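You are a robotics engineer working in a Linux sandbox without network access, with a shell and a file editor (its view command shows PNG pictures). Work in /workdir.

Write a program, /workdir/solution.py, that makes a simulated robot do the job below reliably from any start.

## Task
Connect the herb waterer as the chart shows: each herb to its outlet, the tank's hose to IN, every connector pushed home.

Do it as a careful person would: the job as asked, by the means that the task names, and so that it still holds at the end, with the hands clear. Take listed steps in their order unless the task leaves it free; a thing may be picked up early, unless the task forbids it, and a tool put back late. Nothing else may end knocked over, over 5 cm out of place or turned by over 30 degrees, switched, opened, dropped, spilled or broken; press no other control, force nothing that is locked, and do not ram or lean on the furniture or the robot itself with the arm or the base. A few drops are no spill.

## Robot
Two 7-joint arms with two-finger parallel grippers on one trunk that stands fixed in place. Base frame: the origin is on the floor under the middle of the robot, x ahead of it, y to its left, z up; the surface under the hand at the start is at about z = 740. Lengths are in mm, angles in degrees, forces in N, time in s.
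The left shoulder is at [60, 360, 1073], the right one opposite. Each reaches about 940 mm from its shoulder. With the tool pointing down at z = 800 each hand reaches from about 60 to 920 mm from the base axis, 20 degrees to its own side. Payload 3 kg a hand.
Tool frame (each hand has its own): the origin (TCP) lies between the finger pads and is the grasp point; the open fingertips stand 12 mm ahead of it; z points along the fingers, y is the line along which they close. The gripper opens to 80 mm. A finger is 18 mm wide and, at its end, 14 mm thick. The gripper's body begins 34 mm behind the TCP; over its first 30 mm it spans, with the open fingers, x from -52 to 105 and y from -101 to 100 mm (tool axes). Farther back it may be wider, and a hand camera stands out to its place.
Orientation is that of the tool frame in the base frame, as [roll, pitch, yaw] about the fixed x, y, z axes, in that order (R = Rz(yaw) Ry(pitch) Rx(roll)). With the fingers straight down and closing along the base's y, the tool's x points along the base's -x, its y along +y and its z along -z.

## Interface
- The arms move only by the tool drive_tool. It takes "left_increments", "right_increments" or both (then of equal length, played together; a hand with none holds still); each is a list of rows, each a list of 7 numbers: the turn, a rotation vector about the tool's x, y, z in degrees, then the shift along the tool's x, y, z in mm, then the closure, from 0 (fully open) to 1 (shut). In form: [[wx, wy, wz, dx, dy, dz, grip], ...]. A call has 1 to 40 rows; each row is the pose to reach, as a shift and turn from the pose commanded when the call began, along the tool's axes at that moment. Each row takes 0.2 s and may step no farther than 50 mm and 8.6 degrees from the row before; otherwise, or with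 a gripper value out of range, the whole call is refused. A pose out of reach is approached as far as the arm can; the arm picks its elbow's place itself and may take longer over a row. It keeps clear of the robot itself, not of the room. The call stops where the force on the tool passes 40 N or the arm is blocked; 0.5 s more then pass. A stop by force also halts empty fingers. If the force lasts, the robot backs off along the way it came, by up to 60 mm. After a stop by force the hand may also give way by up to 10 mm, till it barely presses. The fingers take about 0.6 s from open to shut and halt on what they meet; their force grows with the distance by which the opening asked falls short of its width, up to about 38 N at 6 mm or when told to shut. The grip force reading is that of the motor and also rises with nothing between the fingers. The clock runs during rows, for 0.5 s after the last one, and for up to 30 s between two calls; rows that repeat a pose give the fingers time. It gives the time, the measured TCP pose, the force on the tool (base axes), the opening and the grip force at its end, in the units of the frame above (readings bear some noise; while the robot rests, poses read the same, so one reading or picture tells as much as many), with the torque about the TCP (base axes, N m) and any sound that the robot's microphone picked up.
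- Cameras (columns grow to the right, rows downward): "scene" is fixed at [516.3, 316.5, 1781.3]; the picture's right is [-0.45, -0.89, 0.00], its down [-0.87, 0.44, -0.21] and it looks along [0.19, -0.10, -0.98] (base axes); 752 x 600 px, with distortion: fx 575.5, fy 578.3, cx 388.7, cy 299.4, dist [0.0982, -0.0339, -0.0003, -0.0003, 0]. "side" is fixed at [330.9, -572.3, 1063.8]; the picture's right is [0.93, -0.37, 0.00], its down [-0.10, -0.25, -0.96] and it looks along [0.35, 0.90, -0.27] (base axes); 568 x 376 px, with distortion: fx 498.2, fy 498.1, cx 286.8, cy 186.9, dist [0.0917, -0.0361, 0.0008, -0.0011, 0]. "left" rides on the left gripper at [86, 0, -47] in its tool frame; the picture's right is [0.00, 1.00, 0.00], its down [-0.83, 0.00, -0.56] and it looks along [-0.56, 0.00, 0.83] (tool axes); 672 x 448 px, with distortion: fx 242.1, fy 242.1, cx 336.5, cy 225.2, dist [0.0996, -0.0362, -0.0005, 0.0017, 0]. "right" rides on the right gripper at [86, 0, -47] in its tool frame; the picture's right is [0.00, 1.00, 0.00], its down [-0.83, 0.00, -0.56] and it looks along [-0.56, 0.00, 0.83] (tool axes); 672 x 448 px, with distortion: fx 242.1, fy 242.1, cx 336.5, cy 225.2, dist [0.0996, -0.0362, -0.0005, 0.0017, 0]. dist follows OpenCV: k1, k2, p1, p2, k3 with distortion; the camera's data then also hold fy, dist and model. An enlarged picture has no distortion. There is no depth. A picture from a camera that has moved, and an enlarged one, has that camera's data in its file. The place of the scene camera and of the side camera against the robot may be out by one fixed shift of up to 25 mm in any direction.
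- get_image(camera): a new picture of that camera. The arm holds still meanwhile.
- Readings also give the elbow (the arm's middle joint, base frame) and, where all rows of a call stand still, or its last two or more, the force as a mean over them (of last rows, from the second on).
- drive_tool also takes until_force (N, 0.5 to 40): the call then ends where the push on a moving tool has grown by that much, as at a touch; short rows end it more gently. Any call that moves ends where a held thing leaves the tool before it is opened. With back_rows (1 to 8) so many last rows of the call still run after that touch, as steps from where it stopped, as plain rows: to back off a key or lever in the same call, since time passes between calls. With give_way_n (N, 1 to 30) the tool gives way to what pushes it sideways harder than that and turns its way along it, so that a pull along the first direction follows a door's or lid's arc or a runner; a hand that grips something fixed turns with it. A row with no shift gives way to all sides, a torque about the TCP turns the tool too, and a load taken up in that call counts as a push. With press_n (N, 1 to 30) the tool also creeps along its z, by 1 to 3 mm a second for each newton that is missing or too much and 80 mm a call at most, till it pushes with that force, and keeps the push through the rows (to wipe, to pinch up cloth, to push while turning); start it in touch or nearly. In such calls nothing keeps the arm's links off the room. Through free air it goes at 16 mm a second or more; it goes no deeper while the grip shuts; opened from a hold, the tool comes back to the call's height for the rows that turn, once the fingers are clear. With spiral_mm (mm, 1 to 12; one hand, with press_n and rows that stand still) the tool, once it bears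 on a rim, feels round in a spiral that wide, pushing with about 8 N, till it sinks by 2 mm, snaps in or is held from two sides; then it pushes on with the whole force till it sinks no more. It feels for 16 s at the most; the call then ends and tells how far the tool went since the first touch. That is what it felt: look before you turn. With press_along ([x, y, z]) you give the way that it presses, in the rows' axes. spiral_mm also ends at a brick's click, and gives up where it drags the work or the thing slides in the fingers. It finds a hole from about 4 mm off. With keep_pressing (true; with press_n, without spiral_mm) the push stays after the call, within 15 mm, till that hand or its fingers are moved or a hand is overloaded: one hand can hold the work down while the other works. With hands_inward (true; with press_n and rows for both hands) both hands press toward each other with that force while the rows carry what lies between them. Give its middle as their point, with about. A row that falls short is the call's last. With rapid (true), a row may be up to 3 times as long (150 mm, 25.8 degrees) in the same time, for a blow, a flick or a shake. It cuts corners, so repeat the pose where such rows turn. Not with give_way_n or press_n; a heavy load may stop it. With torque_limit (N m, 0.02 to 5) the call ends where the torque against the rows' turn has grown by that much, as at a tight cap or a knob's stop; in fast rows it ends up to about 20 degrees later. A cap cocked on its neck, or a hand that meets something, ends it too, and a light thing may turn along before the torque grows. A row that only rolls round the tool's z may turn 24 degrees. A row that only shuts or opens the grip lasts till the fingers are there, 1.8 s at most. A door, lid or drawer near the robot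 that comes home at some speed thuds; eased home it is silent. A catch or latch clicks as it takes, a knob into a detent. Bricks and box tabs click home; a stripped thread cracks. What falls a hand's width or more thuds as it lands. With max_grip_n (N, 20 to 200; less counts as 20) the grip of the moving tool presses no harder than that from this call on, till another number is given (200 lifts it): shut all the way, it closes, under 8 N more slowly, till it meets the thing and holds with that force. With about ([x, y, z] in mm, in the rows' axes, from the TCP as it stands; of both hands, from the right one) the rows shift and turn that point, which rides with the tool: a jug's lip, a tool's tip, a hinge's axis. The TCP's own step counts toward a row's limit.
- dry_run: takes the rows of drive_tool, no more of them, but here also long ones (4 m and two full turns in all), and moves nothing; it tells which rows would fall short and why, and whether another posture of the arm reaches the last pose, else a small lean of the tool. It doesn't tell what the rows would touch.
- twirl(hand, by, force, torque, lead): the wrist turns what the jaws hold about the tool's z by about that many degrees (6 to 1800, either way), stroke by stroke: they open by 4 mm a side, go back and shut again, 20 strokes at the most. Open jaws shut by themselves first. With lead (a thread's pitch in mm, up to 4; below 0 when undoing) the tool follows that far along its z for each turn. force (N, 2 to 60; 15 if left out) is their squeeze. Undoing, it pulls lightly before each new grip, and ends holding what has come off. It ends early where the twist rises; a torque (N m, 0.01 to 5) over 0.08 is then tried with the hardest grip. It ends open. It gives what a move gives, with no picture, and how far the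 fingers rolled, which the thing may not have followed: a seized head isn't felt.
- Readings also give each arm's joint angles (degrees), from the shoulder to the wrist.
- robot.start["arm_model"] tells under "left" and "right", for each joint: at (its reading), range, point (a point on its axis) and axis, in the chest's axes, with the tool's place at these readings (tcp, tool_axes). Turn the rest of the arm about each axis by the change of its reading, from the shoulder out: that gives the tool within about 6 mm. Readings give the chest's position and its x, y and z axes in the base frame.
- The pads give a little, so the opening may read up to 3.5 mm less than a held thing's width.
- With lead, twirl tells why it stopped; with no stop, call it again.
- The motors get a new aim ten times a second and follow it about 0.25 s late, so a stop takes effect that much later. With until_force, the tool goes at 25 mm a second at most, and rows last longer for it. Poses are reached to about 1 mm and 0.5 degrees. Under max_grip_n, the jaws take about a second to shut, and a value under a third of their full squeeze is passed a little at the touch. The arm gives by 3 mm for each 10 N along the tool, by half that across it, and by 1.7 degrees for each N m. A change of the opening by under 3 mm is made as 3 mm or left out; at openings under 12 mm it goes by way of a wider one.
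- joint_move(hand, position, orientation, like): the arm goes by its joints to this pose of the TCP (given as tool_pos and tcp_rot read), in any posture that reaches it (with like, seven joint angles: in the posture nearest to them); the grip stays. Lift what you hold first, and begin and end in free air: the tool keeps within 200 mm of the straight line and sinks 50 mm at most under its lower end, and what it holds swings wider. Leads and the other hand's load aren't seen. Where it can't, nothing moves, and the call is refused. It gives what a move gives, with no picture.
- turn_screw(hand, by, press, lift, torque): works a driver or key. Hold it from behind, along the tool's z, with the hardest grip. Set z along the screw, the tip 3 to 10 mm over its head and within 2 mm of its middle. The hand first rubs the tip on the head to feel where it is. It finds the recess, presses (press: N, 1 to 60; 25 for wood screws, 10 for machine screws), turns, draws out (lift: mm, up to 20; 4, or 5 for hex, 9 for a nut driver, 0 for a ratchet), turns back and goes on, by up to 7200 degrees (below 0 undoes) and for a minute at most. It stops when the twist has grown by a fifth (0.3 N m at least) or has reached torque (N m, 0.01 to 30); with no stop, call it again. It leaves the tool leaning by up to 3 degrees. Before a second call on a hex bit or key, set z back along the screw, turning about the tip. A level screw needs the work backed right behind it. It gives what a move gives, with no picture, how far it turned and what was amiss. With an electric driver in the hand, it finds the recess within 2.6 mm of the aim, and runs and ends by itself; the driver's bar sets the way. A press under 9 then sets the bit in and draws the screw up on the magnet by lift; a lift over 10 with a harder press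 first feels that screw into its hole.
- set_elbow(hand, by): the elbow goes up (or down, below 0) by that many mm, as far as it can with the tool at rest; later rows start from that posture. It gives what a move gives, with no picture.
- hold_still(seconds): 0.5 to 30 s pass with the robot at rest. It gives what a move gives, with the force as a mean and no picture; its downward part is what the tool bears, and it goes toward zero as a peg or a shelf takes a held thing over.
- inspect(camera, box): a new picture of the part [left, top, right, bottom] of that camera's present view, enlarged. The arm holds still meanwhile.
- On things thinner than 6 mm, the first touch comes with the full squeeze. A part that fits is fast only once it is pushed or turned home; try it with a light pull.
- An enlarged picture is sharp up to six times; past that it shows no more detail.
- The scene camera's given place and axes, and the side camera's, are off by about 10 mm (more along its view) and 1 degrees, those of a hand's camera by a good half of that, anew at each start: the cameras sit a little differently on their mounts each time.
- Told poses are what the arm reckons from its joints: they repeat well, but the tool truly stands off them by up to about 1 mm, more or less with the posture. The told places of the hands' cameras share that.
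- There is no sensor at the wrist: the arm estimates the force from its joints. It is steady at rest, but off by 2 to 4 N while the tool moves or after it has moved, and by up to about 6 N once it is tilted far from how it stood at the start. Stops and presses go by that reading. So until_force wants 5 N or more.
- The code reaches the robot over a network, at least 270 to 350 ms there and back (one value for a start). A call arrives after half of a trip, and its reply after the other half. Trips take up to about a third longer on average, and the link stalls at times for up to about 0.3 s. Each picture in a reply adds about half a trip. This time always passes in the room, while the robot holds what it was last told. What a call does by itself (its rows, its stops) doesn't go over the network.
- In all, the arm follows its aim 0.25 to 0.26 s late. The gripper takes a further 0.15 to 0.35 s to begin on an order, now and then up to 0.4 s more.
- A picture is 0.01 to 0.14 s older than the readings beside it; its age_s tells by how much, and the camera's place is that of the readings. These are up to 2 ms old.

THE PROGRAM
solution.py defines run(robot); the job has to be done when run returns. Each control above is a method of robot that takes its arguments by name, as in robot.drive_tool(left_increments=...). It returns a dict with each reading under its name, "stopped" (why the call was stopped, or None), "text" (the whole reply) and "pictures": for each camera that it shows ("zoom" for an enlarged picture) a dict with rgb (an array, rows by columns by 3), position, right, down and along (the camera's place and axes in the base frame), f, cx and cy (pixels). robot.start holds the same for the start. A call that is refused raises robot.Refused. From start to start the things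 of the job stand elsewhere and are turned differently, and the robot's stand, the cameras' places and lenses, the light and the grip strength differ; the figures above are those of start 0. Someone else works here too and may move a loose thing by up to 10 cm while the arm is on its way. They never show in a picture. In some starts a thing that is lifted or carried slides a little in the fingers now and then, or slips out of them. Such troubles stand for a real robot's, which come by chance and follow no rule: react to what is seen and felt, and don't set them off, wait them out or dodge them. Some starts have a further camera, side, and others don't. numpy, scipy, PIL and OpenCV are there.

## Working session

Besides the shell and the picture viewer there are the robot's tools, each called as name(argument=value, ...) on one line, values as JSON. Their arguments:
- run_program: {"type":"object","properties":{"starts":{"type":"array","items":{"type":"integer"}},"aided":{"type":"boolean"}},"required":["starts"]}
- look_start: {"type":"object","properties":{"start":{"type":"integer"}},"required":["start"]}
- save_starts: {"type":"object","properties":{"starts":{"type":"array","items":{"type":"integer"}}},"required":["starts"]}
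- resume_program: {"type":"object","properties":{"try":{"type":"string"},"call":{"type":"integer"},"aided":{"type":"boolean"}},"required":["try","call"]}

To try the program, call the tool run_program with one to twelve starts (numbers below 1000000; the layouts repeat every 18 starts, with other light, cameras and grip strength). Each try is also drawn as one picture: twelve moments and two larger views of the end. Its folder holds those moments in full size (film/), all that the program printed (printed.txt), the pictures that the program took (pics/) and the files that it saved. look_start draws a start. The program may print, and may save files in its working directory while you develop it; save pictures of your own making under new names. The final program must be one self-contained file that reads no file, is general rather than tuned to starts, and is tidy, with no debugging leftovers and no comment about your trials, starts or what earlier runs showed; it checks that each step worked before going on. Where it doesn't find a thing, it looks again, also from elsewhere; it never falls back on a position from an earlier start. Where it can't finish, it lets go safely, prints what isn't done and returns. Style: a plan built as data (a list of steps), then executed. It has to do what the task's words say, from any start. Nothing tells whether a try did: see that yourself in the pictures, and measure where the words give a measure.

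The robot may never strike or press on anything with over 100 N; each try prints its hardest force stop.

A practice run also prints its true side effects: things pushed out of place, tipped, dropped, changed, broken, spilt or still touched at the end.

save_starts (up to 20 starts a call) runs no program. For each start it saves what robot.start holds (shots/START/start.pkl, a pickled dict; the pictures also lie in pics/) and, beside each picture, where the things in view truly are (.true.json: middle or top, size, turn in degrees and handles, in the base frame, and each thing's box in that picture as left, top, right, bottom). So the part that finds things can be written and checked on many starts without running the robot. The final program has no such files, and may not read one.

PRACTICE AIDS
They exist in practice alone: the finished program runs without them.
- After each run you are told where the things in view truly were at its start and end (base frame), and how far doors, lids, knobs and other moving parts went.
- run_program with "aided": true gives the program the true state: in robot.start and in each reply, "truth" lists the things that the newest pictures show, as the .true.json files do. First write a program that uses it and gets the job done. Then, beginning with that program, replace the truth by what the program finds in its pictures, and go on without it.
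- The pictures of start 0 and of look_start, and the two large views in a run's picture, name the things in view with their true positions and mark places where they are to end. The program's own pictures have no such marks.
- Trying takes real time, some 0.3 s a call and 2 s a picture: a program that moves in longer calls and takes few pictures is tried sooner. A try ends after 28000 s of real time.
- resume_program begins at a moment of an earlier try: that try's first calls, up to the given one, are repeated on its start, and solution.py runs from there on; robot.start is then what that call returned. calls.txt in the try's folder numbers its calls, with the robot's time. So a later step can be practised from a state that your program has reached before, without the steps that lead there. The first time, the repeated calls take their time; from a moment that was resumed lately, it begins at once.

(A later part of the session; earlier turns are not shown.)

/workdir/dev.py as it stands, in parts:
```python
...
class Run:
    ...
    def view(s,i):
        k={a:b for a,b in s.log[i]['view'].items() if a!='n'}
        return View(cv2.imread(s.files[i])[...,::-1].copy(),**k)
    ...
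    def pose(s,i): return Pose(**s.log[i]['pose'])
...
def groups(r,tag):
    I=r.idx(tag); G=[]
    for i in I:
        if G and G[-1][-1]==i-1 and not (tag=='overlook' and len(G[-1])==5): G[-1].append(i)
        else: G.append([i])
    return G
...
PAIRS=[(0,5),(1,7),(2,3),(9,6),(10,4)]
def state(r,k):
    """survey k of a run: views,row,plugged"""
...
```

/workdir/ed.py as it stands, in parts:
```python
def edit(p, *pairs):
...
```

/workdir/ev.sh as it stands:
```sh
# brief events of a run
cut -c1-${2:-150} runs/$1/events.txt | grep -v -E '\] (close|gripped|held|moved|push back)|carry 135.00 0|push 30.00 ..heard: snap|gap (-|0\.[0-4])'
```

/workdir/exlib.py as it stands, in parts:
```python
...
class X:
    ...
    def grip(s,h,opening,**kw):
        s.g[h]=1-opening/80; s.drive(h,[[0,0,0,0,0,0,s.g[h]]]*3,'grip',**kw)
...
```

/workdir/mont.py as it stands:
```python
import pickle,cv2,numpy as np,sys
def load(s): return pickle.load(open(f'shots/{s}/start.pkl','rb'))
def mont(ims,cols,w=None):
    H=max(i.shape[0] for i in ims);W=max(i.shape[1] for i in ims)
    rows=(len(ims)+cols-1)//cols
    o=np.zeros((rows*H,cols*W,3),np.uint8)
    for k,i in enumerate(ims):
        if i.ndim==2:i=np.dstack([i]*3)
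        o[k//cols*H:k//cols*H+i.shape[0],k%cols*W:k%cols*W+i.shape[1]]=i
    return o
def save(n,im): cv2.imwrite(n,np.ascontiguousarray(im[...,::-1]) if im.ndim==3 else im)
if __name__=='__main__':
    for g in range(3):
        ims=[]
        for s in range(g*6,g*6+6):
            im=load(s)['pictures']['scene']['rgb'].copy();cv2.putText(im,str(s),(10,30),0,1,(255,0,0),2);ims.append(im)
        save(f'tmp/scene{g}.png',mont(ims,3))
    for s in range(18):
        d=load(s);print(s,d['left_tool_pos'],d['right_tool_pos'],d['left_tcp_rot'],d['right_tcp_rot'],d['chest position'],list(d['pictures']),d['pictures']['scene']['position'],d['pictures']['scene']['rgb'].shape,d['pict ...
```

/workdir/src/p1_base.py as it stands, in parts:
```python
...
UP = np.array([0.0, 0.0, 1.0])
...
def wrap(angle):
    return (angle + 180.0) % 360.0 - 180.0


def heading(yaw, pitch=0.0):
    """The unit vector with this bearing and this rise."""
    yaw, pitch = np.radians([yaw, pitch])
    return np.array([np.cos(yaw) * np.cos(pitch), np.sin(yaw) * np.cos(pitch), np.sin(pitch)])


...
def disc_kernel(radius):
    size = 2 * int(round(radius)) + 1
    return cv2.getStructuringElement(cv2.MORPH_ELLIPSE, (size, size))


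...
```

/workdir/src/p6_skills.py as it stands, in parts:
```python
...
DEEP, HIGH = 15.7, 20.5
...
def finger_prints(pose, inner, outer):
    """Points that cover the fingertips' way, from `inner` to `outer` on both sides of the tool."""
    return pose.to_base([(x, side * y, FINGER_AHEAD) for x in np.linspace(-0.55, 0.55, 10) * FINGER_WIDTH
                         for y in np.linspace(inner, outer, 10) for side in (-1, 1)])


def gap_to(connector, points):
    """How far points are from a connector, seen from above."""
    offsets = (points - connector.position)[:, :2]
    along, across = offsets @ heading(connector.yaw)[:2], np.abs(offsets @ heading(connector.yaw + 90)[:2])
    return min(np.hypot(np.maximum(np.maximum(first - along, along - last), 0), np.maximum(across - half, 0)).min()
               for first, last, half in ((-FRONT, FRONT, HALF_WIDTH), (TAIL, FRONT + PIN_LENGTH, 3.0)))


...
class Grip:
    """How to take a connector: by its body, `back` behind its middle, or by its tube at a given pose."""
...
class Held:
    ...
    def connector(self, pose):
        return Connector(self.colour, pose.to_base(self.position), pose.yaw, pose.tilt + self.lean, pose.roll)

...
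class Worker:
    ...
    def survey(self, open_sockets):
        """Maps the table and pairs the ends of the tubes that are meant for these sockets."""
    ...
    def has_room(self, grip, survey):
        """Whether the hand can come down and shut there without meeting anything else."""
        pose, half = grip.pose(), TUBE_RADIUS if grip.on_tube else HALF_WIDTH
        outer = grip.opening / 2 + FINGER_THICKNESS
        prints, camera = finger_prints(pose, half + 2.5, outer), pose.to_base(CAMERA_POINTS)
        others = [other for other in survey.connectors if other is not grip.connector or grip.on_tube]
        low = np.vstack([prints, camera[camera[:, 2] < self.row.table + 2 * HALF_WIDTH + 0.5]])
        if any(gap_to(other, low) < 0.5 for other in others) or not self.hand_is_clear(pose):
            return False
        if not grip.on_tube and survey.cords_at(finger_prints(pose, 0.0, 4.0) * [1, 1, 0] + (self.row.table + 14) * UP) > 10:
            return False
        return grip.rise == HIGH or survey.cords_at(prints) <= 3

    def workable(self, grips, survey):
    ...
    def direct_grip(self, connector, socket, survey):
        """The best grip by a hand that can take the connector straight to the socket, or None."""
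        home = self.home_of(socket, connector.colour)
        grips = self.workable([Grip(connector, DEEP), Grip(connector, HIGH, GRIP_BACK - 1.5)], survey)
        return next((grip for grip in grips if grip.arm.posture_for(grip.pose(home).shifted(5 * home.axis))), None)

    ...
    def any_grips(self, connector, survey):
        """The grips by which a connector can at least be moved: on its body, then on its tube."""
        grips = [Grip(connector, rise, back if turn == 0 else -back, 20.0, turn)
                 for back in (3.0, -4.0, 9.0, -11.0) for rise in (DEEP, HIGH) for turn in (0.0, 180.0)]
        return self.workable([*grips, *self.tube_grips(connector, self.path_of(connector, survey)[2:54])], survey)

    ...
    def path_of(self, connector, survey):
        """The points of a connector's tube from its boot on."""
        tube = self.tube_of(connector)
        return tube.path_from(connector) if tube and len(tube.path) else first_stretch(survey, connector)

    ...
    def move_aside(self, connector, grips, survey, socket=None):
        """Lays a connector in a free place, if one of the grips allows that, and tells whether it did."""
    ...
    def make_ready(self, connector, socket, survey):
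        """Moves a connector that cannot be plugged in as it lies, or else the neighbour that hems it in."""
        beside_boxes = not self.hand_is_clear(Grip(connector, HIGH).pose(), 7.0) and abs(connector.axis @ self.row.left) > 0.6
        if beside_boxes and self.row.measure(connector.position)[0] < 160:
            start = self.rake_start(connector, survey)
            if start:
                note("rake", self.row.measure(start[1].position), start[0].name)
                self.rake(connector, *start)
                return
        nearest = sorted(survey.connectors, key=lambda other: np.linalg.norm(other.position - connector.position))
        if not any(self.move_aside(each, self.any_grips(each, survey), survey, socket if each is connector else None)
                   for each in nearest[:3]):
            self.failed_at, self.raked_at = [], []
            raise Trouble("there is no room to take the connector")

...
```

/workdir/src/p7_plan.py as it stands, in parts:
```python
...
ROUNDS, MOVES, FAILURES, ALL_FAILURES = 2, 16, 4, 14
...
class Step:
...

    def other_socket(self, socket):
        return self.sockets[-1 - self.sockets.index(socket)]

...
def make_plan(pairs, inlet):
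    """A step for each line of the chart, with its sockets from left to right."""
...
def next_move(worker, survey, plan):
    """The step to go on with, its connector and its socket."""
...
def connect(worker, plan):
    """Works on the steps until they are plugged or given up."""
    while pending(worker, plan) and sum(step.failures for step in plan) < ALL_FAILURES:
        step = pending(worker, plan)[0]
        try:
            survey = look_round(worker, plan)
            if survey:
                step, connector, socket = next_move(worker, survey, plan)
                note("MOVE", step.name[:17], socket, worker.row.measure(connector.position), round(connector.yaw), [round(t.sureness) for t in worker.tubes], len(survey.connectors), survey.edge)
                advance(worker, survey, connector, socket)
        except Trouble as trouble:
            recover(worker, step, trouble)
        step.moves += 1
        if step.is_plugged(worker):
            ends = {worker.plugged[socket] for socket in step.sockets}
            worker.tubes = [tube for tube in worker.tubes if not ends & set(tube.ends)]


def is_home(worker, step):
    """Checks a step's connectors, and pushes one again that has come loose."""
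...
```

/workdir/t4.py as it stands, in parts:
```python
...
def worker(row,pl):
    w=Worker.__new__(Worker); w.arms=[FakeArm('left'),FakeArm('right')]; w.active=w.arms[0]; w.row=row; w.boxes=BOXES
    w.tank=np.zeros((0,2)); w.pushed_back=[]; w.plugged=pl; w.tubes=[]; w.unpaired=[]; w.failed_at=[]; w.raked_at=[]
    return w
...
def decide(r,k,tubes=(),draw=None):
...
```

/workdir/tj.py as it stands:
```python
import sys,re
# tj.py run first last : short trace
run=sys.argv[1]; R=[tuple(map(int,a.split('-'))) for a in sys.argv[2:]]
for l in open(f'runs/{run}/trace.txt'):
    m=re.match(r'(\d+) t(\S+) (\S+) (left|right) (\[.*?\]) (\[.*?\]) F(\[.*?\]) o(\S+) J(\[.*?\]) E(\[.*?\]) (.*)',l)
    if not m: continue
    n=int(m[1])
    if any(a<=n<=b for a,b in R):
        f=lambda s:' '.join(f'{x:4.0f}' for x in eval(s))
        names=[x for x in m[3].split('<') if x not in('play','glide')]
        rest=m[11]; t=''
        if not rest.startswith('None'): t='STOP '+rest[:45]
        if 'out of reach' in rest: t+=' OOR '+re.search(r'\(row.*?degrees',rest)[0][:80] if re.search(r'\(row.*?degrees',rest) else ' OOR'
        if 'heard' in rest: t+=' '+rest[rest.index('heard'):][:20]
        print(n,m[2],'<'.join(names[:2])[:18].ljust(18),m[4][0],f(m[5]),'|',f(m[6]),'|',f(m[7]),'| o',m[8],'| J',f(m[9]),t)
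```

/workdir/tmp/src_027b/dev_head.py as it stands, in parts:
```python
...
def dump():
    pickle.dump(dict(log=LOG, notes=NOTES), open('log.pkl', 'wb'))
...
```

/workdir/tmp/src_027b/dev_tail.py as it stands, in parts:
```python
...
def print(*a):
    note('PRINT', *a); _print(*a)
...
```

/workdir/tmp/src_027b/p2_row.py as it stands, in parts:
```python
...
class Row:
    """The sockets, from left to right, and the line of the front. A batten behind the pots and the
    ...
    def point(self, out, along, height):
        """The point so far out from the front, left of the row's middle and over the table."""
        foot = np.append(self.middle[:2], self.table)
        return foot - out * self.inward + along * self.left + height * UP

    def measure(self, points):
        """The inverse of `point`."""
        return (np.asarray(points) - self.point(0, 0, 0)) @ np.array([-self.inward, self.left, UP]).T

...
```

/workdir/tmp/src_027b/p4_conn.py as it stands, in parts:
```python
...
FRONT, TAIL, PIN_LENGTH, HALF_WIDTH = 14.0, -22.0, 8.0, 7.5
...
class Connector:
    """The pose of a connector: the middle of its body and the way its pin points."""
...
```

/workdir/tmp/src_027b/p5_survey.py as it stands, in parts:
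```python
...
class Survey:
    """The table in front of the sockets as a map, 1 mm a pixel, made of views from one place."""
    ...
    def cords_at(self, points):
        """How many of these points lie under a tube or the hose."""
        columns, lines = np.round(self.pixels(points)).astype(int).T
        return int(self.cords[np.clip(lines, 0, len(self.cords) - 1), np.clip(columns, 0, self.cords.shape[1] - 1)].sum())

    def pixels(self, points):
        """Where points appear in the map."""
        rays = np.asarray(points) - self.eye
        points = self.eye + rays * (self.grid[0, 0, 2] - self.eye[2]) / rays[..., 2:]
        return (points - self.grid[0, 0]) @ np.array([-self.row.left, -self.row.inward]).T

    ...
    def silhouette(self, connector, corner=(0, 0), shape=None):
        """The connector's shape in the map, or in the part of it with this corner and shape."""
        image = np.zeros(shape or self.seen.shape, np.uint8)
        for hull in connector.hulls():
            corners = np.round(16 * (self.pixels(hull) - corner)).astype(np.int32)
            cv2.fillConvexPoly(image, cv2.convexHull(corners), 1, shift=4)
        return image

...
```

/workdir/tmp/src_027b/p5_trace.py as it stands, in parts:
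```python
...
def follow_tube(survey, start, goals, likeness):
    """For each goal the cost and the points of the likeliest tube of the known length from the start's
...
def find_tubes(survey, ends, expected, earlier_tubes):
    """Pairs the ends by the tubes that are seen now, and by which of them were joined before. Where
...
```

View /workdir/tmp/a.png

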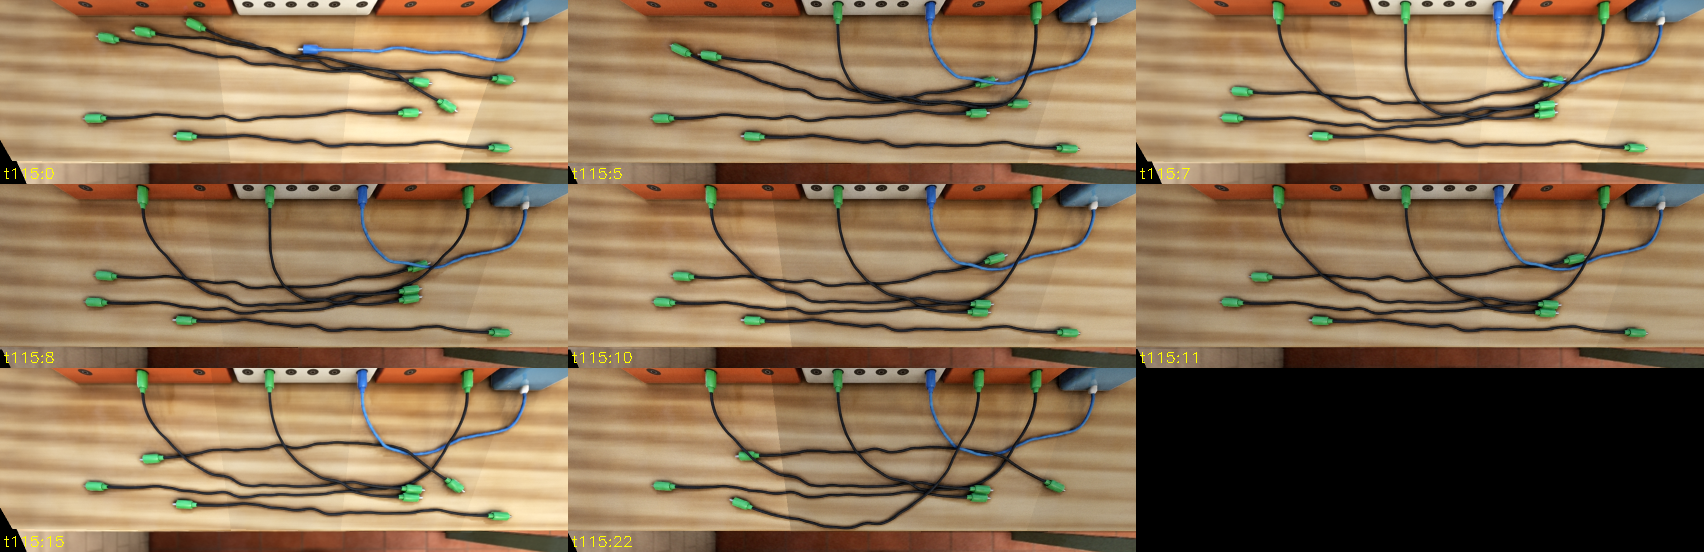

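```bash
cd /workdir && grep 'stopped in\|stopped at\|stopped' runs/029_start115/trace.txt | grep -v 'as much as was asked' | cut -c1-520 | head -5; sed -n '/^\[677/,/^\[752/p' runs/029_start115/events.txt | cut -c1-200; for r in 118 121 122; do echo == $r; sh ev.sh 029_start$r 130 | grep -v 'ORDER\|MOVE\|regrip\|push 33\|gap 0'; done
```

```text
617 t1128.5 play<set_opening<take<relay<move_aside left [543.5, 287.9, 762.9] [-179.7, 20.1, -87.2] F[0.7, -0.2, -1.7] o0.0 J[58.8, 38.7, -40.9, 133.3, 14.1, 25.1, 102.3] E[234.0, 178.0, 1280.9] stopped in row 1 (left hand): the force on the tool passed its limit at 54 N (the readings are from after the stop); the commanded pose is now the measured one left joints allow a turn about the tool's z of: [360.0, -50.0] stops so far: 1, the hardest at 54 N stopped in row 1 (left hand): the force on the tool passed its li
[677 p255 t1232] MOVE pot 3 to outlet 1 3 [ 178.6 -337.3    7.5] 246 [90, 90] 2 279.00
[683 p257 t1247] close [ 179.2 -336.9    9.6] 244.96 -7.65 0.91
[687 p257 t1255] gripped left [ 175.1 -328.2   18.2] [-114.6   28.    -0.1] F[ 2.8 -0.5 -0.2] o14.2
[688 p257 t1257] carry 135.00 0
[693 p260 t1264] held [ 0.   0.1 -1.6] -0.00 -0.97 -0.75 0.59 box [-0.3 -0.4 -0.1] 0.07
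[696 p260 t1275] push 30.00 ['heard: snap'] [ 0.1 -0.  -0.4] -0.60 [-2.9 -1.5  0.1] [ 0.1 -0.1  0. ]
[700 p261 t1281] gap -0.60 [-0.  0.  0.]
[704 p262 t1289] gap -0.21 [ 1.5 -1.   0. ]
[708 p263 t1297] gap 0.01 [0.4 0.  0. ]
[712 p264 t1305] gap 0.62 [ 0.8 -0.7  0. ]
[715 p264 t1312] regrip left [ 22.5 248.   46.2] [ 0.5 31.1 -0.1] F[-1.   0.7  0.5] o14.2
[717 p264 t1318] push 33.00 [] [ 0.8  0.  -0.3] -0.40 [-3.9 -1.3  0.6] [ 0.1  0.1 -0.1]
[721 p265 t1324] gap -0.11 [ 0.4 -0.2  0. ]
[723 p266 t1327] gap 0.23 [-0.4 -0.5  0. ]
[725 p267 t1329] gap -0.60 [ 0.1 -0.2  0. ]
[727 p268 t1332] gap -0.11 [0.5 0.3 0. ]
[731 p269 t1341] gap -0.23 [0.7 0.  0. ]
[735 p270 t1349] gap -0.00 [-0.1 -0.3  0. ]
[739 p271 t1358] gap 0.13 [0.5 0.5 0. ]
[743 p272 t1368] gap 0.01 [0.3 0.3 0. ]
[749 p277 t1371] MOVE pot 2 to outlet 5 7 [ 209.4 -258.5    7.6] 264 [90] 1 279.00
[754 p279 t1381] close [ 210.6 -258.2    9.1] 264.78 -3.05 0.92
[758 p279 t1389] gripped left [ 210.5 -251.4   22.4] [-95.1  27.7  -0.3] F[3.1 1.  1.1] o13.9
[759 p279 t1391] carry 135.00 0
[764 p282 t1398] held [-0.   0.2 -0.3] -0.02 0.93 0.25 0.68 box [ 0.  -0.   0.1] 0.00
[768 p282 t1410] push 30.00 ['heard: snap'] [0.9 0.2 0.2] -0.17 [-1.1  0.   0.3] [ 0.   0.3 -0.1]
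[772 p283 t1416] gap -0.35 [0.3 0.  0. ]
[776 p284 t1424] gap -0.11 [ 0.5 -0.2  0. ]
[780 p285 t1432] gap 0.00 [-0.  0.  0.]
[784 p286 t1440] gap -0.11 [ 0.4 -0.5  0. ]
[788 p287 t1448] gap -0.36 [-0.1  0.2  0. ]
[792 p288 t1456] gap 0.23 [-0.4 -0.5  0. ]
[794 p289 t1458] gap -0.59 [0.5 0.3 0. ]
[796 p290 t1461] gap -0.00 [-0.1 -0.   0. ]
[800 p291 t1470] gap -0.22 [0.7 0.3 0. ]
[804 p292 t1479] gap 0.12 [-0.1 -0.   0. ]
[808 p293 t1489] gap 0.14 [0.7 0.3 0. ]
[812 p294 t1498] gap 0.47 [0.  0.7 0. ]
[812 p294 t1498] PRINT All connectors are home.
== 118
[69 p36 t110] rake [  94.6 -414.    19.5] right
[121 p53 t219] rake [ 30.4 120.4  15.8] left
[133 p58 t246] rake [ 84.7 169.4  19.5] left
[145 p63 t274] relay 4 left 20.50 4.00 180.00 False [129.7 171.4  20.6] [125.  140.    7.5] 104.99
[193 p81 t369] rake [ 98.3 284.1  15.8] left
[252 p102 t490] push 30.00 [] [-4.   0.1 -0.1] -0.60 [-1.7  0.3  1.8] [-0.2  0.1  0. ]
[256 p103 t496] gap 6.24 [-0.4 -0.2  0. ]
[376 p147 t718] push 30.00 [] [-1.2 -0.2 -0.9] -0.63 [-1.2  1.7 -1.1] [-0.1  0.   0.1]
[380 p148 t724] gap 4.81 [ 0.7 -0.   0. ]
[518 p193 t985] PRINT All connectors are home.
== 121
[56 p31 t79] rake [  68.1 -268.1   19.5] right
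[127 p58 t221] rake [ 30.8 -86.2  15.8] left
[139 p63 t248] rake [ 41.2 399.1  19.5] left
[151 p68 t274] relay 0 left 15.70 9.00 0.00 True [123.1 356.5  14.4] [135.  370.    7.5] 111.70
[460 p178 t860] PRINT All connectors are home.
== 122
[60 p31 t100] tank 14.00 right [  69.9 -452.5   67.5] [-0.1 30.3  0.3] F[-1.1  0.2 -1.9] o0.0
[68 p36 t107] rake [  62.5 -260.3   19.5] right
[80 p41 t133] relay 10 left 15.70 -4.00 0.00 False [ 141.2 -271.6   15.6] [ 125.  -290.     7.5] 257.14
[130 p59 t228] relay 4 left 20.50 -11.00 0.00 False [138.1 189.6  20.9] [115.  180.    7.5] 91.81
[179 p77 t322] rake [ 29.6 -46.4  19.5] left
[225 p93 t410] rake [ 72.5 322.4  19.5] left
[415 p164 t770] relay 2 left 20.50 -11.00 0.00 False [189.3 168.   20.9] [215.  170.    7.5] 88.52
[537 p200 t999] PRINT All connectors are home.
```

```bash
cd /workdir && sed -n 1,60p dev.py; python tj.py 029_start115 610-620 | cut -c1-200; sed -n '/^\[609/,/^\[626/p' runs/029_start115/events.txt | cut -c1-200; python - <<'E'
from dev import *
r=Run('029_start115')
ims=[cv2.resize(r.view(i).rgb,(560,373)) for i in (227,228,231,232,234,235)]
save('tmp/a.png',mont(ims,3))
E
```

```text
import pickle,glob,re,sys,os,time
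from mont import mont,save
_parts=sorted(glob.glob('src/p*.py'))
for _p in _parts: exec(compile(open(_p).read(),_p,'exec'),globals())
np.set_printoptions(precision=1,suppress=True,linewidth=220)
class Run:
    def __init__(s,d):
        s.d=d if '/' in d else 'runs/'+d
        L=pickle.load(open(s.d+'/log.pkl','rb')); s.log=L['log']; s.notes=L['notes']
        s.files=[f for f in sorted(glob.glob(s.d+'/pics/*.png'),key=lambda f:int(os.path.basename(f).split('_')[0])) if not os.path.basename(f).startswith('000_') and re.search('_(left|right|zoom).png',f)]
        if len(s.files)!=len(s.log): s.files=s.files[len(s.files)-len(s.log):]
    def view(s,i):
        k={a:b for a,b in s.log[i]['view'].items() if a!='n'}
        return View(cv2.imread(s.files[i])[...,::-1].copy(),**k)
    def idx(s,tag): return [i for i,e in enumerate(s.log) if e['tag']==tag]
    def views(s,tag): return [s.view(i) for i in s.idx(tag)]
    def pose(s,i): return Pose(**s.log[i]['pose'])
def draw_survey(S,scale=1.4,extra=None):
    im=cv2.resize(S.rgb,None,fx=scale,fy=scale,interpolation=cv2.INTER_CUBIC)
    P=lambda p:tuple(np.round((S.pixels(p)+.5)*scale-.5).astype(int).tolist())
    for k,c in enumerate(S.connectors):
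        cv2.arrowedLine(im,P(c.point(0)),P(c.point(30)),(255,0,255),1,tipLength=.2); cv2.putText(im,str(k),P(c.point(42)),0,.5,(255,255,0),1)
    return im
def note(*a): pass
def draw_fit(c,v,size=70,px=400,extra=()):
    s=v.scale_at(c.position); m=v.project(c.position); k=px/(size*s)
    M=np.array([[-k,0,px/2+k*m[0]],[0,-k,px/2+k*m[1]]])
    im=cv2.warpAffine(v.rgb,M,(px,px),flags=cv2.INTER_CUBIC)
    for cc,col in [(c,(255,0,255))]+[(e,(255,255,0)) for e in extra]:
        for corners,_ in outlines(cc,v):
            cv2.polylines(im,[np.round(16*(corners@M[:,:2].T+M[:,2])).astype(np.int32)],True,col,1,cv2.LINE_AA,4)
    return im
def groups(r,tag):
    I=r.idx(tag); G=[]
    for i in I:
        if G and G[-1][-1]==i-1 and not (tag=='overlook' and len(G[-1])==5): G[-1].append(i)
        else: G.append([i])
    return G
BOXES=[[0,1,2],[3,4,5,6,7,8],[9,10]]
PAIRS=[(0,5),(1,7),(2,3),(9,6),(10,4)]
def state(r,k):
    """survey k of a run: views,row,plugged"""
    G=groups(r,'overlook')[k]; views=[r.view(i) for i in G]
    e=r.log[min(G[-1]+1,len(r.log)-1)]; e0=r.log[G[0]]
    row=Row(e['sockets'].copy()) if e['tag']!='overlook' else Row(e0['sockets'].copy())
    pl={}
    for s,c in e0['plugged'].items():
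        yaw=Row(row.sockets[next(b for b in BOXES if s in b)]).yaw
        pl[s]=Connector(c,row.sockets[s]-FRONT*heading(yaw),yaw)
    return views,row,pl
def open_ends(S,pl):
    return [pl[a] for p in PAIRS for a,b in (p,p[::-1]) if a in pl and b not in pl]+[c for c in S.connectors if c.colour=='green']
610 1119.1 swing<fly          l  543  288  910 | -180   20  -86 |    1    0   -0 | o 22.1 | J   61   11  -48  135  -16   44  119 
611 1120.7 move<fly           l  542  288  856 | -180   20  -86 |    0    0   -1 | o 22.1 | J   62   22  -48  136   -5   36  113 
613 1122.8 move<take          l  543  288  801 |  180   20  -86 |   -0    0   -2 | o 22.1 | J   63   34  -46  134   11   30  104 
615 1125.1 move<settle        l  541  288  779 |  180   20  -88 |   -1   -1   -1 | o 22.1 | J   61   36  -43  134   13   27  102 
616 1127.2 take<relay         l  542  288  762 | -180   20  -87 |    1    1    4 | o 22.7 | J   59   39  -41  133   14   25  102 
617 1128.5 set_opening<take   l  544  288  763 | -180   20  -87 |    1   -0   -2 | o 0.0 | J   59   39  -41  133   14   25  102 STOP stopped in row 1 (left hand): the force on th
618 1130.3 set_opening<let_go l  543  288  763 | -180   20  -87 |    1   -1   -2 | o 22.1 | J   59   39  -41  133   14   25  102 
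619 1132.9 let_go<recover     l  544  288  859 | -180   20  -87 |   -0   -0   -2 | o 22.1 | J   72   26  -57  136    4   36  106 
620 1134.5 rise<fly           l  543  288  910 | -180   20  -87 |    1   -0   -2 | o 22.1 | J   85   23  -71  136    4   42  104 
[609 p231 t1111] ORDER 58 [((2, 3), 161)]
[609 p231 t1111] MOVE pot 3 to outlet 1 2 [137.3 197.6   7.6] 94 [81, 81] 3 279.00
[609 p231 t1111] relay 2 left 20.50 -4.00 0.00 False [137.5 201.5  20.9] [155.  210.    7.5] 93.58
[614 p233 t1123] close [139.1 197.4   8.7] 92.57 -0.12 0.79
[617 p233 t1128] gripped left [136.8 201.3  23.2] [92.7 20.1 -0.3] F[ 0.7 -0.2 -1.7] o0.0
[617 p233 t1128] PRINT pot 3 to outlet 1 (from the left): the left hand's opening of 0.0 mm shows a bad grip
[626 p238 t1138] ORDER 73 [((2, 3), 173)]
```

View /workdir/tmp/a.png

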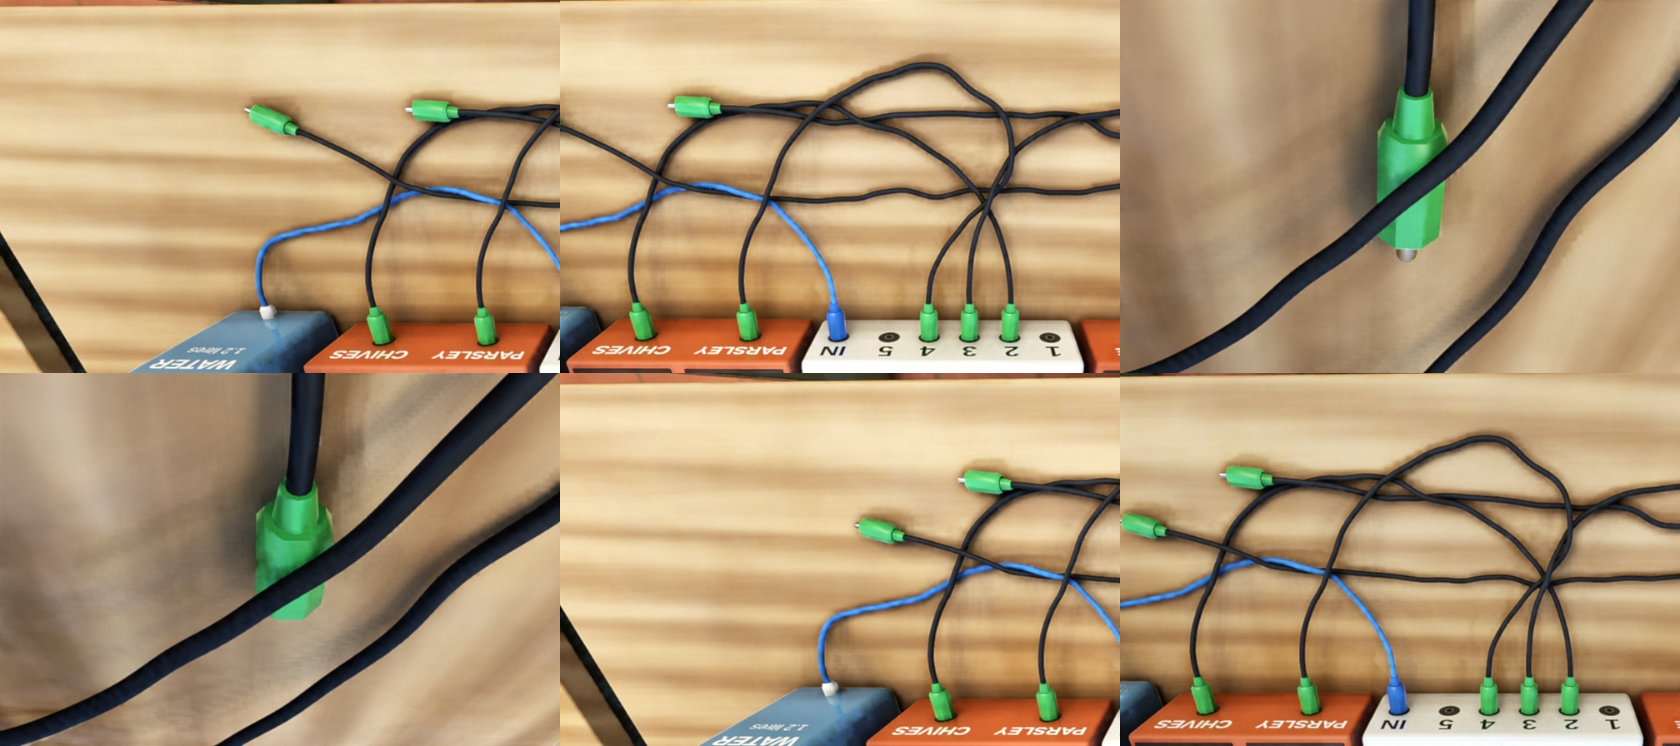

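```bash
cd /workdir && cat t4.py | head -45; cat > t6.py <<'E'
from dev import *
r=Run('029_start115')
G=groups(r,'overlook'); k=[i for i,g in enumerate(G) if 228 in g][0]; print(k)
views,row,pl=state(r,k); S=Survey(views,row,pl.values())
c=min(S.connectors,key=lambda c:np.linalg.norm(row.measure(c.position)[:2]-[137,197]))
for back in (9,3,-4,-11):
    g=Grip(c,HIGH,back,20.0)
    pts=finger_prints(g.pose(),0,4.0)*[1,1,0]+(row.table+14)*UP
    print(back,S.cords_at(pts))
x,y=S.pixels(c.position).astype(int)
ims=[cv2.resize(a[y-40:y+40,x-50:x+50],None,fx=5,fy=5,interpolation=cv2.INTER_NEAREST) for a in (S.rgb,np.dstack([S.cords*255]*3).astype(np.uint8),np.dstack([S.dark*255]*3).astype(np.uint8))]
g=Grip(c,HIGH,-4,20.0)
for p in S.pixels(finger_prints(g.pose(),0,4.0)*[1,1,0]+(row.table+14)*UP):
    for im in ims: cv2.circle(im,tuple(((p-[x-50,y-40]+.5)*5).astype(int).tolist()),1,(255,0,255),-1)
save('tmp/a.png',mont(ims,3))
E
python t6.py
```

```text
from dev import *
class FakeArm(Arm):
    def __init__(s,name): s.name=name; s.side=SIDE[name]
def worker(row,pl):
    w=Worker.__new__(Worker); w.arms=[FakeArm('left'),FakeArm('right')]; w.active=w.arms[0]; w.row=row; w.boxes=BOXES
    w.tank=np.zeros((0,2)); w.pushed_back=[]; w.plugged=pl; w.tubes=[]; w.unpaired=[]; w.failed_at=[]; w.raked_at=[]
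    return w
import dev
dev.note=lambda *a: print('   ',*a)
def decide(r,k,tubes=(),draw=None):
    views,row,pl=state(r,k); w=worker(row,pl); w.tubes=list(tubes)
    plan=make_plan(PAIRS,8)
    t=time.time()
    S=w.survey(views,[s for st in plan if st.colour=='green' and not st.is_plugged(w) for s in st.sockets])
    print(k,'plugged',list(pl),'n',len(S.connectors),'edge',round(S.edge),'sure',[round(t.sureness) for t in w.tubes],'unp',len(w.unpaired),'tank',S.tank.max(axis=0,initial=-999),'t %.1f'%(time.time()-t))
    p=hanging_tube(S,w.unpaired)
    if p is not None: print('   hanging',len(p),row.measure(p[[0,-1]]).ravel())
    steps=sorted([s for s in plan if not s.is_plugged(w)],key=lambda step: step.colour == "green" and not set(step.sockets) & set(w.plugged))
    t=time.time()
    c=None
    try:
        if steps:
            step,c,sock=next_move(w,S,plan)
            g=w.direct_grip(c,sock,S)
            print('   ->',step.name[:18],sock,row.measure(c.position),round(c.yaw),g and (g.arm.name,g.rise),'t %.1f'%(time.time()-t))
    except Trouble as e: print('   T',e)
    if draw is not None:
        im=draw_survey(S,1.0)
        for j,tb in enumerate(w.tubes):
            cv2.polylines(im,[np.round(S.pixels(tb.points)).astype(np.int32)],False,[(255,0,0),(0,255,255),(255,128,0),(255,255,255),(0,128,255),(0,255,0)][j],1)
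        if c: cv2.circle(im,tuple(np.round(S.pixels(c.position)).astype(int).tolist()),25,(255,255,0),2)
        cv2.putText(im,str(k),(5,370),0,.7,(255,255,0),2)
        draw.append(cv2.resize(im,None,fx=.75,fy=.75,interpolation=cv2.INTER_AREA))
    return w,S
if __name__=='__main__':
    r=Run(sys.argv[1]); ims=[]; tubes=[]
    ks=list(map(int,sys.argv[2:])) or range(len(groups(r,'overlook')))
    for k in ks:
        w,S=decide(r,k,tubes,ims); tubes=w.tubes
    save('tmp/a.png',mont(ims,2))
25
9 36
3 34
-4 4
-11 0
```

View /workdir/tmp/a.png

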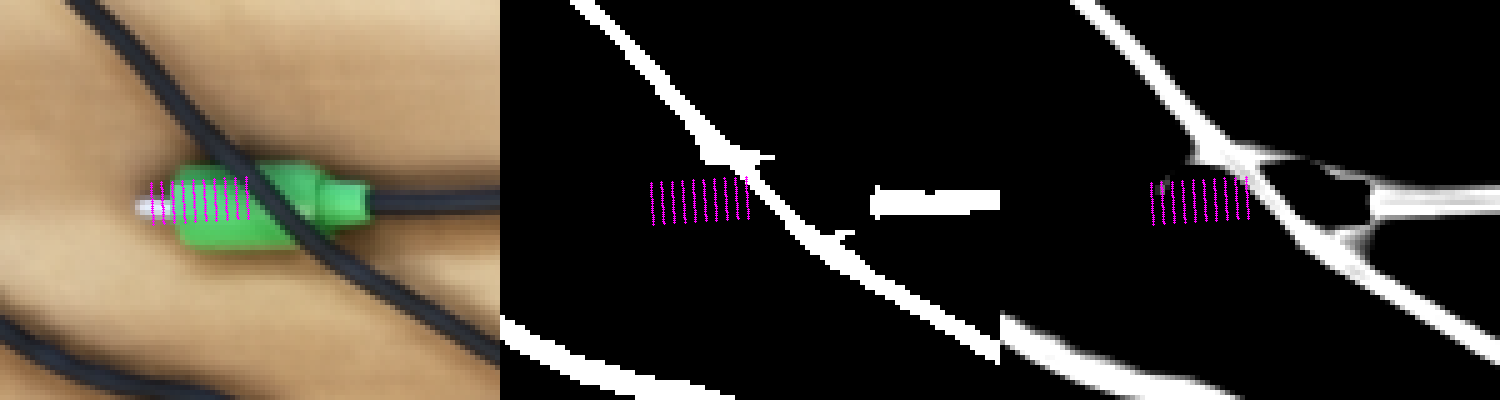

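```bash
cd /workdir && cat > /tmp/e3.py <<'E'
from ed import edit
edit('src/p6_skills.py',
 ('''        if not grip.on_tube and survey.cords_at(finger_prints(pose, 0.0, 4.0) * [1, 1, 0] + (self.row.table + 14) * UP) > 10:
            return False
        return grip.rise == HIGH or survey.cords_at(prints) <= 3
''','''        if not grip.on_tube and survey.cords_at(finger_prints(pose, 0.0, 4.0) * [1, 1, 0] + (self.row.table + 14) * UP) > 10:
            return False
        return survey.cords_at(prints) <= 3 or (grip.rise == HIGH and not survey.is_crossed(grip.connector))
'''),
 ("self.path_of(connector, survey)[2:54])], survey)", "self.path_of(connector, survey)[2:90])], survey)"),
 ('''        nearest = sorted(survey.connectors, key=lambda other: np.linalg.norm(other.position - connector.position))
        if not any(self.move_aside(each, self.any_grips(each, survey), survey, socket if each is connector else None)
                   for each in nearest[:3]):
''','''        body = [connector.point(along) for along in (TAIL, 0.0, FRONT)]
        nearest = sorted(survey.connectors, key=lambda other: gap_to(other, np.array(body)))
        if not any(self.move_aside(each, self.any_grips(each, survey), survey, socket if each is connector else None)
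                   for each in nearest if gap_to(each, np.array(body)) < 30):
'''))
edit('src/p5_survey.py',
 ('''    def pixels(self, points):''','''    def is_crossed(self, connector):
        """Whether a tube lies over a connector, and so is raised beside it."""
        return self.cords_at([connector.point(along) + HALF_WIDTH * UP for along in np.arange(-11, 12)]) >= 3

    def pixels(self, points):'''))
edit('src/p7_plan.py',
 ('''            worker.tubes = [tube for tube in worker.tubes if not ends & set(tube.ends)]
''','''            worker.tubes = [tube for tube in worker.tubes if not ends & set(tube.ends)]
            for other in plan:
                other.give_new_chance()
'''),
 ('''    def other_socket(self, socket):''','''    def give_new_chance(self):
        self.moves, self.failures = min(self.moves, MOVES - 5), min(self.failures, FAILURES - 2)

    def other_socket(self, socket):'''))
E
PYTHONPATH=. python /tmp/e3.py && sed -i 's/w.pushed_back=\[\]/w.pushed_back=set()/; s/S=w.survey(views,\[/w.overlook=lambda: views; S=w.survey([/' t4.py && cat > t6.py <<'E'
from t4 import *
import dev
r=Run(sys.argv[1]); tubes=[]
for k in map(int,sys.argv[2:]):
    w,S=decide(r,k,tubes); tubes=w.tubes
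    plan=make_plan(PAIRS,8)
    w.relay=lambda *a:None; w.rake=lambda *a:None
    print('   crossed',[tuple(np.round(w.row.measure(c.position)[:2])) for c in S.connectors if S.is_crossed(c)])
    try:
        step,c,sock=next_move(w,S,plan)
        t=time.time()
        if not w.direct_grip(c,sock,S): w.make_ready(c,sock,S)
        print('   t',round(time.time()-t,1))
    except Trouble as e: print('   T',e)
E
python t6.py 029_start115 6 7 8 9 10 15 25 2>&1 | cut -c1-200
```

```text
6 plugged [10, 4, 8] n 8 edge 280 sure [20, 45, 20, 42] unp 0 tank [  12. -395.] t 5.2
    ORDER 238 [((1, 7), 148), ((2, 3), 241), ((6, 9), 191), ((0, 5), 140)]
   -> pot 2 to outlet 5  1 [139.4 274.5   7.6] 100 ('left', 20.5) t 0.0
   crossed []
    ORDER 238 [((1, 7), 148), ((2, 3), 241), ((6, 9), 191), ((0, 5), 140)]
   t 0.0
7 plugged [10, 4, 8, 1] n 7 edge 280 sure [13, 13, 90, 30] unp 0 tank [  12. -395.] t 5.0
   -> pot 2 to outlet 5  7 [ 170.2 -236.3    7.5] 270 None t 0.0
   crossed []
    relay 7 left 15.7 9.0 0.0 True [183.3 110.5  14.4] [ 155.  -220.     7.5] 270.0346507268333
   t 0.3
8 plugged [10, 4, 8, 1] n 7 edge 280 sure [26, 90, 26, 47] unp 0 tank [  13. -397.] t 4.5
   -> pot 2 to outlet 5  7 [ 172.  -236.7    7.5] 272 None t 0.0
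   crossed []
    relay None left 15.7 9.0 0.0 True [206.5 119.   14.4] [ 215.  -220.     7.5] 250
   t 0.6
9 plugged [10, 4, 8, 1] n 7 edge 281 sure [23, 23, 90, 48] unp 0 tank [  14. -395.] t 4.7
   -> pot 2 to outlet 5  7 [ 197.6 -241.1    7.5] 272 None t 0.0
   crossed []
    relay 7 left 15.7 9.0 0.0 True [191.1  85.7  14.4] [ 165.  -220.     7.5] 272.0810298835996
   t 0.3
10 plugged [10, 4, 8, 1] n 7 edge 280 sure [42, 70, 90, 42] unp 0 tank [  13. -397.] t 4.7
   -> pot 2 to outlet 5  7 [ 198.6 -243.7    7.5] 261 None t 0.0
   crossed []
    relay 7 left 15.7 9.0 0.0 True [191.6  82.1  14.4] [ 165.  -220.     7.5] 261.0888099298573
   t 0.3
15 plugged [10, 4, 8, 1] n 7 edge 280 sure [32, 90, 32, 59] unp 0 tank [  12. -395.] t 4.9
   -> pot 2 to outlet 5  7 [ 200.4 -242.5    7.5] 259 None t 0.0
   crossed []
    relay 7 left 15.7 9.0 0.0 True [190.6  84.7  14.4] [ 165.  -220.     7.5] 259.23432444451356
   t 0.3
25 plugged [10, 4, 8, 1, 9, 6, 0, 5] n 3 edge 279 sure [23, 23] unp 0 tank [  11. -396.] t 2.3
   -> pot 2 to outlet 5  7 [ 200.8 -242.6    7.6] 266 ('left', 20.5) t 0.0
   crossed [(np.float64(138.0), np.float64(197.0))]
   t 0.0
```

```bash
cd /workdir && cat > pc.py <<'E'
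"""caches the tracing of every survey of runs, with truth ids"""
from dev import *
import pickle
def one(name):
    out=f'tmp/pc_{name}.pkl'
    if os.path.exists(out): return
    r=Run(name); res=[]
    ev=open(f'runs/{name}/events.txt').read().split('\n')
    for k,G in enumerate(groups(r,'overlook')):
        if len(G)<5: continue
        views,row,pl=state(r,k); S=Survey(views,row,pl.values())
        opens=[s for p in PAIRS if not all(q in pl for q in p) for s in sorted(p)]
        if not opens: continue
        socks=[s for s in opens if s in pl]
        ends=[*(pl[s] for s in socks),*(c for c in S.connectors if c.colour=='green')][:len(opens)+2]
        likeness = S.middles.copy()
        for c in S.connectors: likeness = np.maximum(likeness, np.float32(0.6) * cv2.dilate(S.silhouette(c), disc_kernel(2)))
        tr=[follow_tube(S,a,ends[i+1:],likeness) for i,a in enumerate(ends[:-1])]
        T=r.log[G[0]]['truth']; tc=[];n=-1
        for t in T:
            if t['name']=='black tube': n+=1
            elif t['name']=='green connector': tc.append((n,np.array(t['centre'])))
        ids=[]
        for e in ends:
            d=[np.linalg.norm(e.position-p) for _,p in tc]; j=int(np.argmin(d)); ids.append(tc[j][0] if d[j]<8 else None)
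        evs=[l for l in ev if l and G[-1]<int(l.split()[1][1:])<=G[-1]+1]
        res.append(dict(k=k,ends=[vars(e) for e in ends],socks=socks,tr=tr,ids=ids,n=len(opens),sockets=row.sockets,ev=evs,pl=list(pl),ntruth=len(tc)))
    pickle.dump(res,open(out,'wb'))
if __name__=='__main__':
    for n in sys.argv[1:]: one(n); print(n,flush=True)
E
export OMP_NUM_THREADS=1 OPENBLAS_NUM_THREADS=1
(python pc.py 029_start115 029_start118 029_start121 029_start122 027_start111 027_start124 > tmp/pc1.log 2>&1 &) ; timeout 570 python pc.py 027_start125 026_start111 026_start113 026_start124 025_start114 025_start119 2>&1 | tail; cat tmp/pc1.log
```

```text
027_start125
026_start111
026_start113
026_start124
025_start114
025_start119
029_start115
029_start118
029_start121
029_start122
Traceback (most recent call last):
  File "/workdir/pc.py", line 30, in <module>
    for n in sys.argv[1:]: one(n); print(n,flush=True)
                           ~~~^^^
  File "/workdir/pc.py", line 26, in one
    evs=[l for l in ev if l and G[-1]<int(l.split()[1][1:])<=G[-1]+1]
                                      ~~~^^^^^^^^^^^^^^^^^^
ValueError: invalid literal for int() with base 10: '350.1,'
```

```bash
cd /workdir && sed -i "s/evs=\[l for l in ev if l and/evs=[l for l in ev if re.match(r'\\\\[\\\\d+ p',l) and/" pc.py && grep -n "evs=" pc.py && export OMP_NUM_THREADS=1 OPENBLAS_NUM_THREADS=1 && (python pc.py 027_start111 024_start114 > tmp/pc1.log 2>&1 &) ; timeout 500 python pc.py 027_start124 024_start116 024_start119 2>&1 | tail -3; sleep 45; cat tmp/pc1.log | tail -3
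cat > pe.py <<'E'
"""replays the tube tracker on cached tracings"""
from dev import *
import dev
class FS: 
    middles=np.zeros((2,2),np.float32); connectors=[]
def replay(name,verbose=False):
    R=pickle.load(open(f'tmp/pc_{name}.pkl','rb')); tubes=[]; rows=[]
    for s in R:
        ends=[Connector(**e) for e in s['ends']]
        it=iter(s['tr']); dev.follow_tube=lambda *a: next(it)
        done=[t for t in tubes if all(getattr(e,'sock',None) in s['pl'] for e in t.ends)]
        tubes=[t for t in tubes if t not in done]
        for e,k in zip(ends,s['socks']): e.sock=k
        tubes=dev.find_tubes(FS,ends,s['n'],tubes)
        row=Row(s['sockets'].copy())
        for t in tubes:
            a,b=[s['ids'][ends.index(e)] for e in t.ends]
            begun=any(hasattr(e,'sock') for e in t.ends)
            rows.append((name,s['k'],begun,t.sureness,None if None in (a,b) or s['ntruth']<10 else a==b))
        # actions
        mv=[l for l in s['ev'] if ' MOVE ' in l]
        nxt=R[R.index(s)+1] if False else None
        i=[id(x) for x in R].index(id(s)); nxt=R[i+1] if i+1<len(R) else None
        num=lambda t:np.array(list(map(float,t.split())))
        if mv and nxt and ends:
            m=re.search(r' (\d+) \[([^\]]*)\]',mv[0][mv[0].index('MOVE')+20:]); sock=int(m.group(1)); p=num(m.group(2))
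            c=min(ends,key=lambda e:np.linalg.norm(row.measure(e.position)-p))
            rl=[l for l in s['ev'] if ' relay ' in l]
            if sock in nxt['pl'] and sock not in s['pl'] and sock!=8:
                c.position=row.sockets[sock]-FRONT*heading(row.yaw); c.yaw=row.yaw; c.sock=sock
            elif rl:
                m=re.search(r'(True|False) \[([^\]]*)\] \[([^\]]*)\] (\S+)',rl[0])
                g,new=num(m.group(2)),num(m.group(3))
                if m.group(1)=='False': c=min(ends,key=lambda e:np.linalg.norm(row.measure(e.position)-g))
                elif ' relay None' in rl[0]: c=min(ends,key=lambda e:abs(wrap(e.yaw-float(m.group(4))))+np.linalg.norm(row.measure(e.position)-new)/10)
                if not any('PRINT' in l for l in s['ev']): c.position=row.point(*new); c.yaw=float(m.group(4))
    return rows
if __name__=='__main__':
    rows=[x for f in sorted(glob.glob('tmp/pc_0*.pkl')) for x in replay(f[7:-4])]
    for begun in (True,False):
        print('begun',begun)
        for lo,hi in ((0,5),(5,10),(10,15),(15,20),(20,30),(30,50),(50,999)):
            x=[r for r in rows if r[2]==begun and lo<=r[3]<hi]
            print('  ',lo,hi,'right',sum(r[4] is True for r in x),'wrong',sum(r[4] is False for r in x),'?',sum(r[4] is None for r in x))
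    print([(r[0],r[1],r[2],round(r[3])) for r in rows if r[4] is False])
E
python pe.py
```

```text
26:        evs=[l for l in ev if re.match(r'\[\d+ p',l) and G[-1]<int(l.split()[1][1:])<=G[-1]+1]
027_start124
024_start116
024_start119
027_start111
024_start114
begun True
   0 5 right 2 wrong 0 ? 2
   5 10 right 1 wrong 0 ? 8
   10 15 right 3 wrong 1 ? 6
   15 20 right 0 wrong 0 ? 3
   20 30 right 3 wrong 0 ? 1
   30 50 right 14 wrong 1 ? 0
   50 999 right 169 wrong 4 ? 3
begun False
   0 5 right 3 wrong 1 ? 5
   5 10 right 6 wrong 1 ? 5
   10 15 right 4 wrong 2 ? 4
   15 20 right 3 wrong 3 ? 1
   20 30 right 22 wrong 1 ? 4
   30 50 right 83 wrong 4 ? 2
   50 999 right 854 wrong 20 ? 0
[('024_start119', 15, False, 3), ('024_start119', 16, False, 23), ('024_start119', 17, False, 43), ('024_start119', 18, False, 55), ('024_start119', 19, False, 55), ('024_start119', 20, False, 20), ('024_start119', 20, False, 20), ('024_start119', 21, False, 35), ('024_start119', 21, False, 35), ('024_start119', 22, False, 67), ('024_start119', 22, False, 67), ('024_start119', 23, False, 78), ('024_start119', 23, False, 78), ('024_start119', 24, False, 70), ('024_start119', 24, False, 70), ('024_start119', 25, False, 79), ('024_start119', 25, False, 79), ('024_start119', 26, False, 77), ('024_start119', 26, False, 77), ('024_start119', 27, False, 77), ('024_start119', 27, False, 77), ('024_start119', 28, False, 71), ('024_start119', 28, False, 71), ('024_start119', 29, False, 16), ('024_start119', 30, False, 13), ('024_start119', 31, False, 7), ('024_start119', 32, True, 12), ('024_start119', 32, False, 12), ('024_start119', 33, True, 38), ('024_start119', 33, False, 38), ('024_start119', 34, True, 89), ('024_start119', 34, False, 89), ('024_start119', 35, True, 76), ('024_start119', 35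, False, 76), ('024_start119', 36, True, 90), ('024_start119', 36, False, 90), ('024_start119', 37, True, 90), ('024_start119', 37, False, 90)]
```

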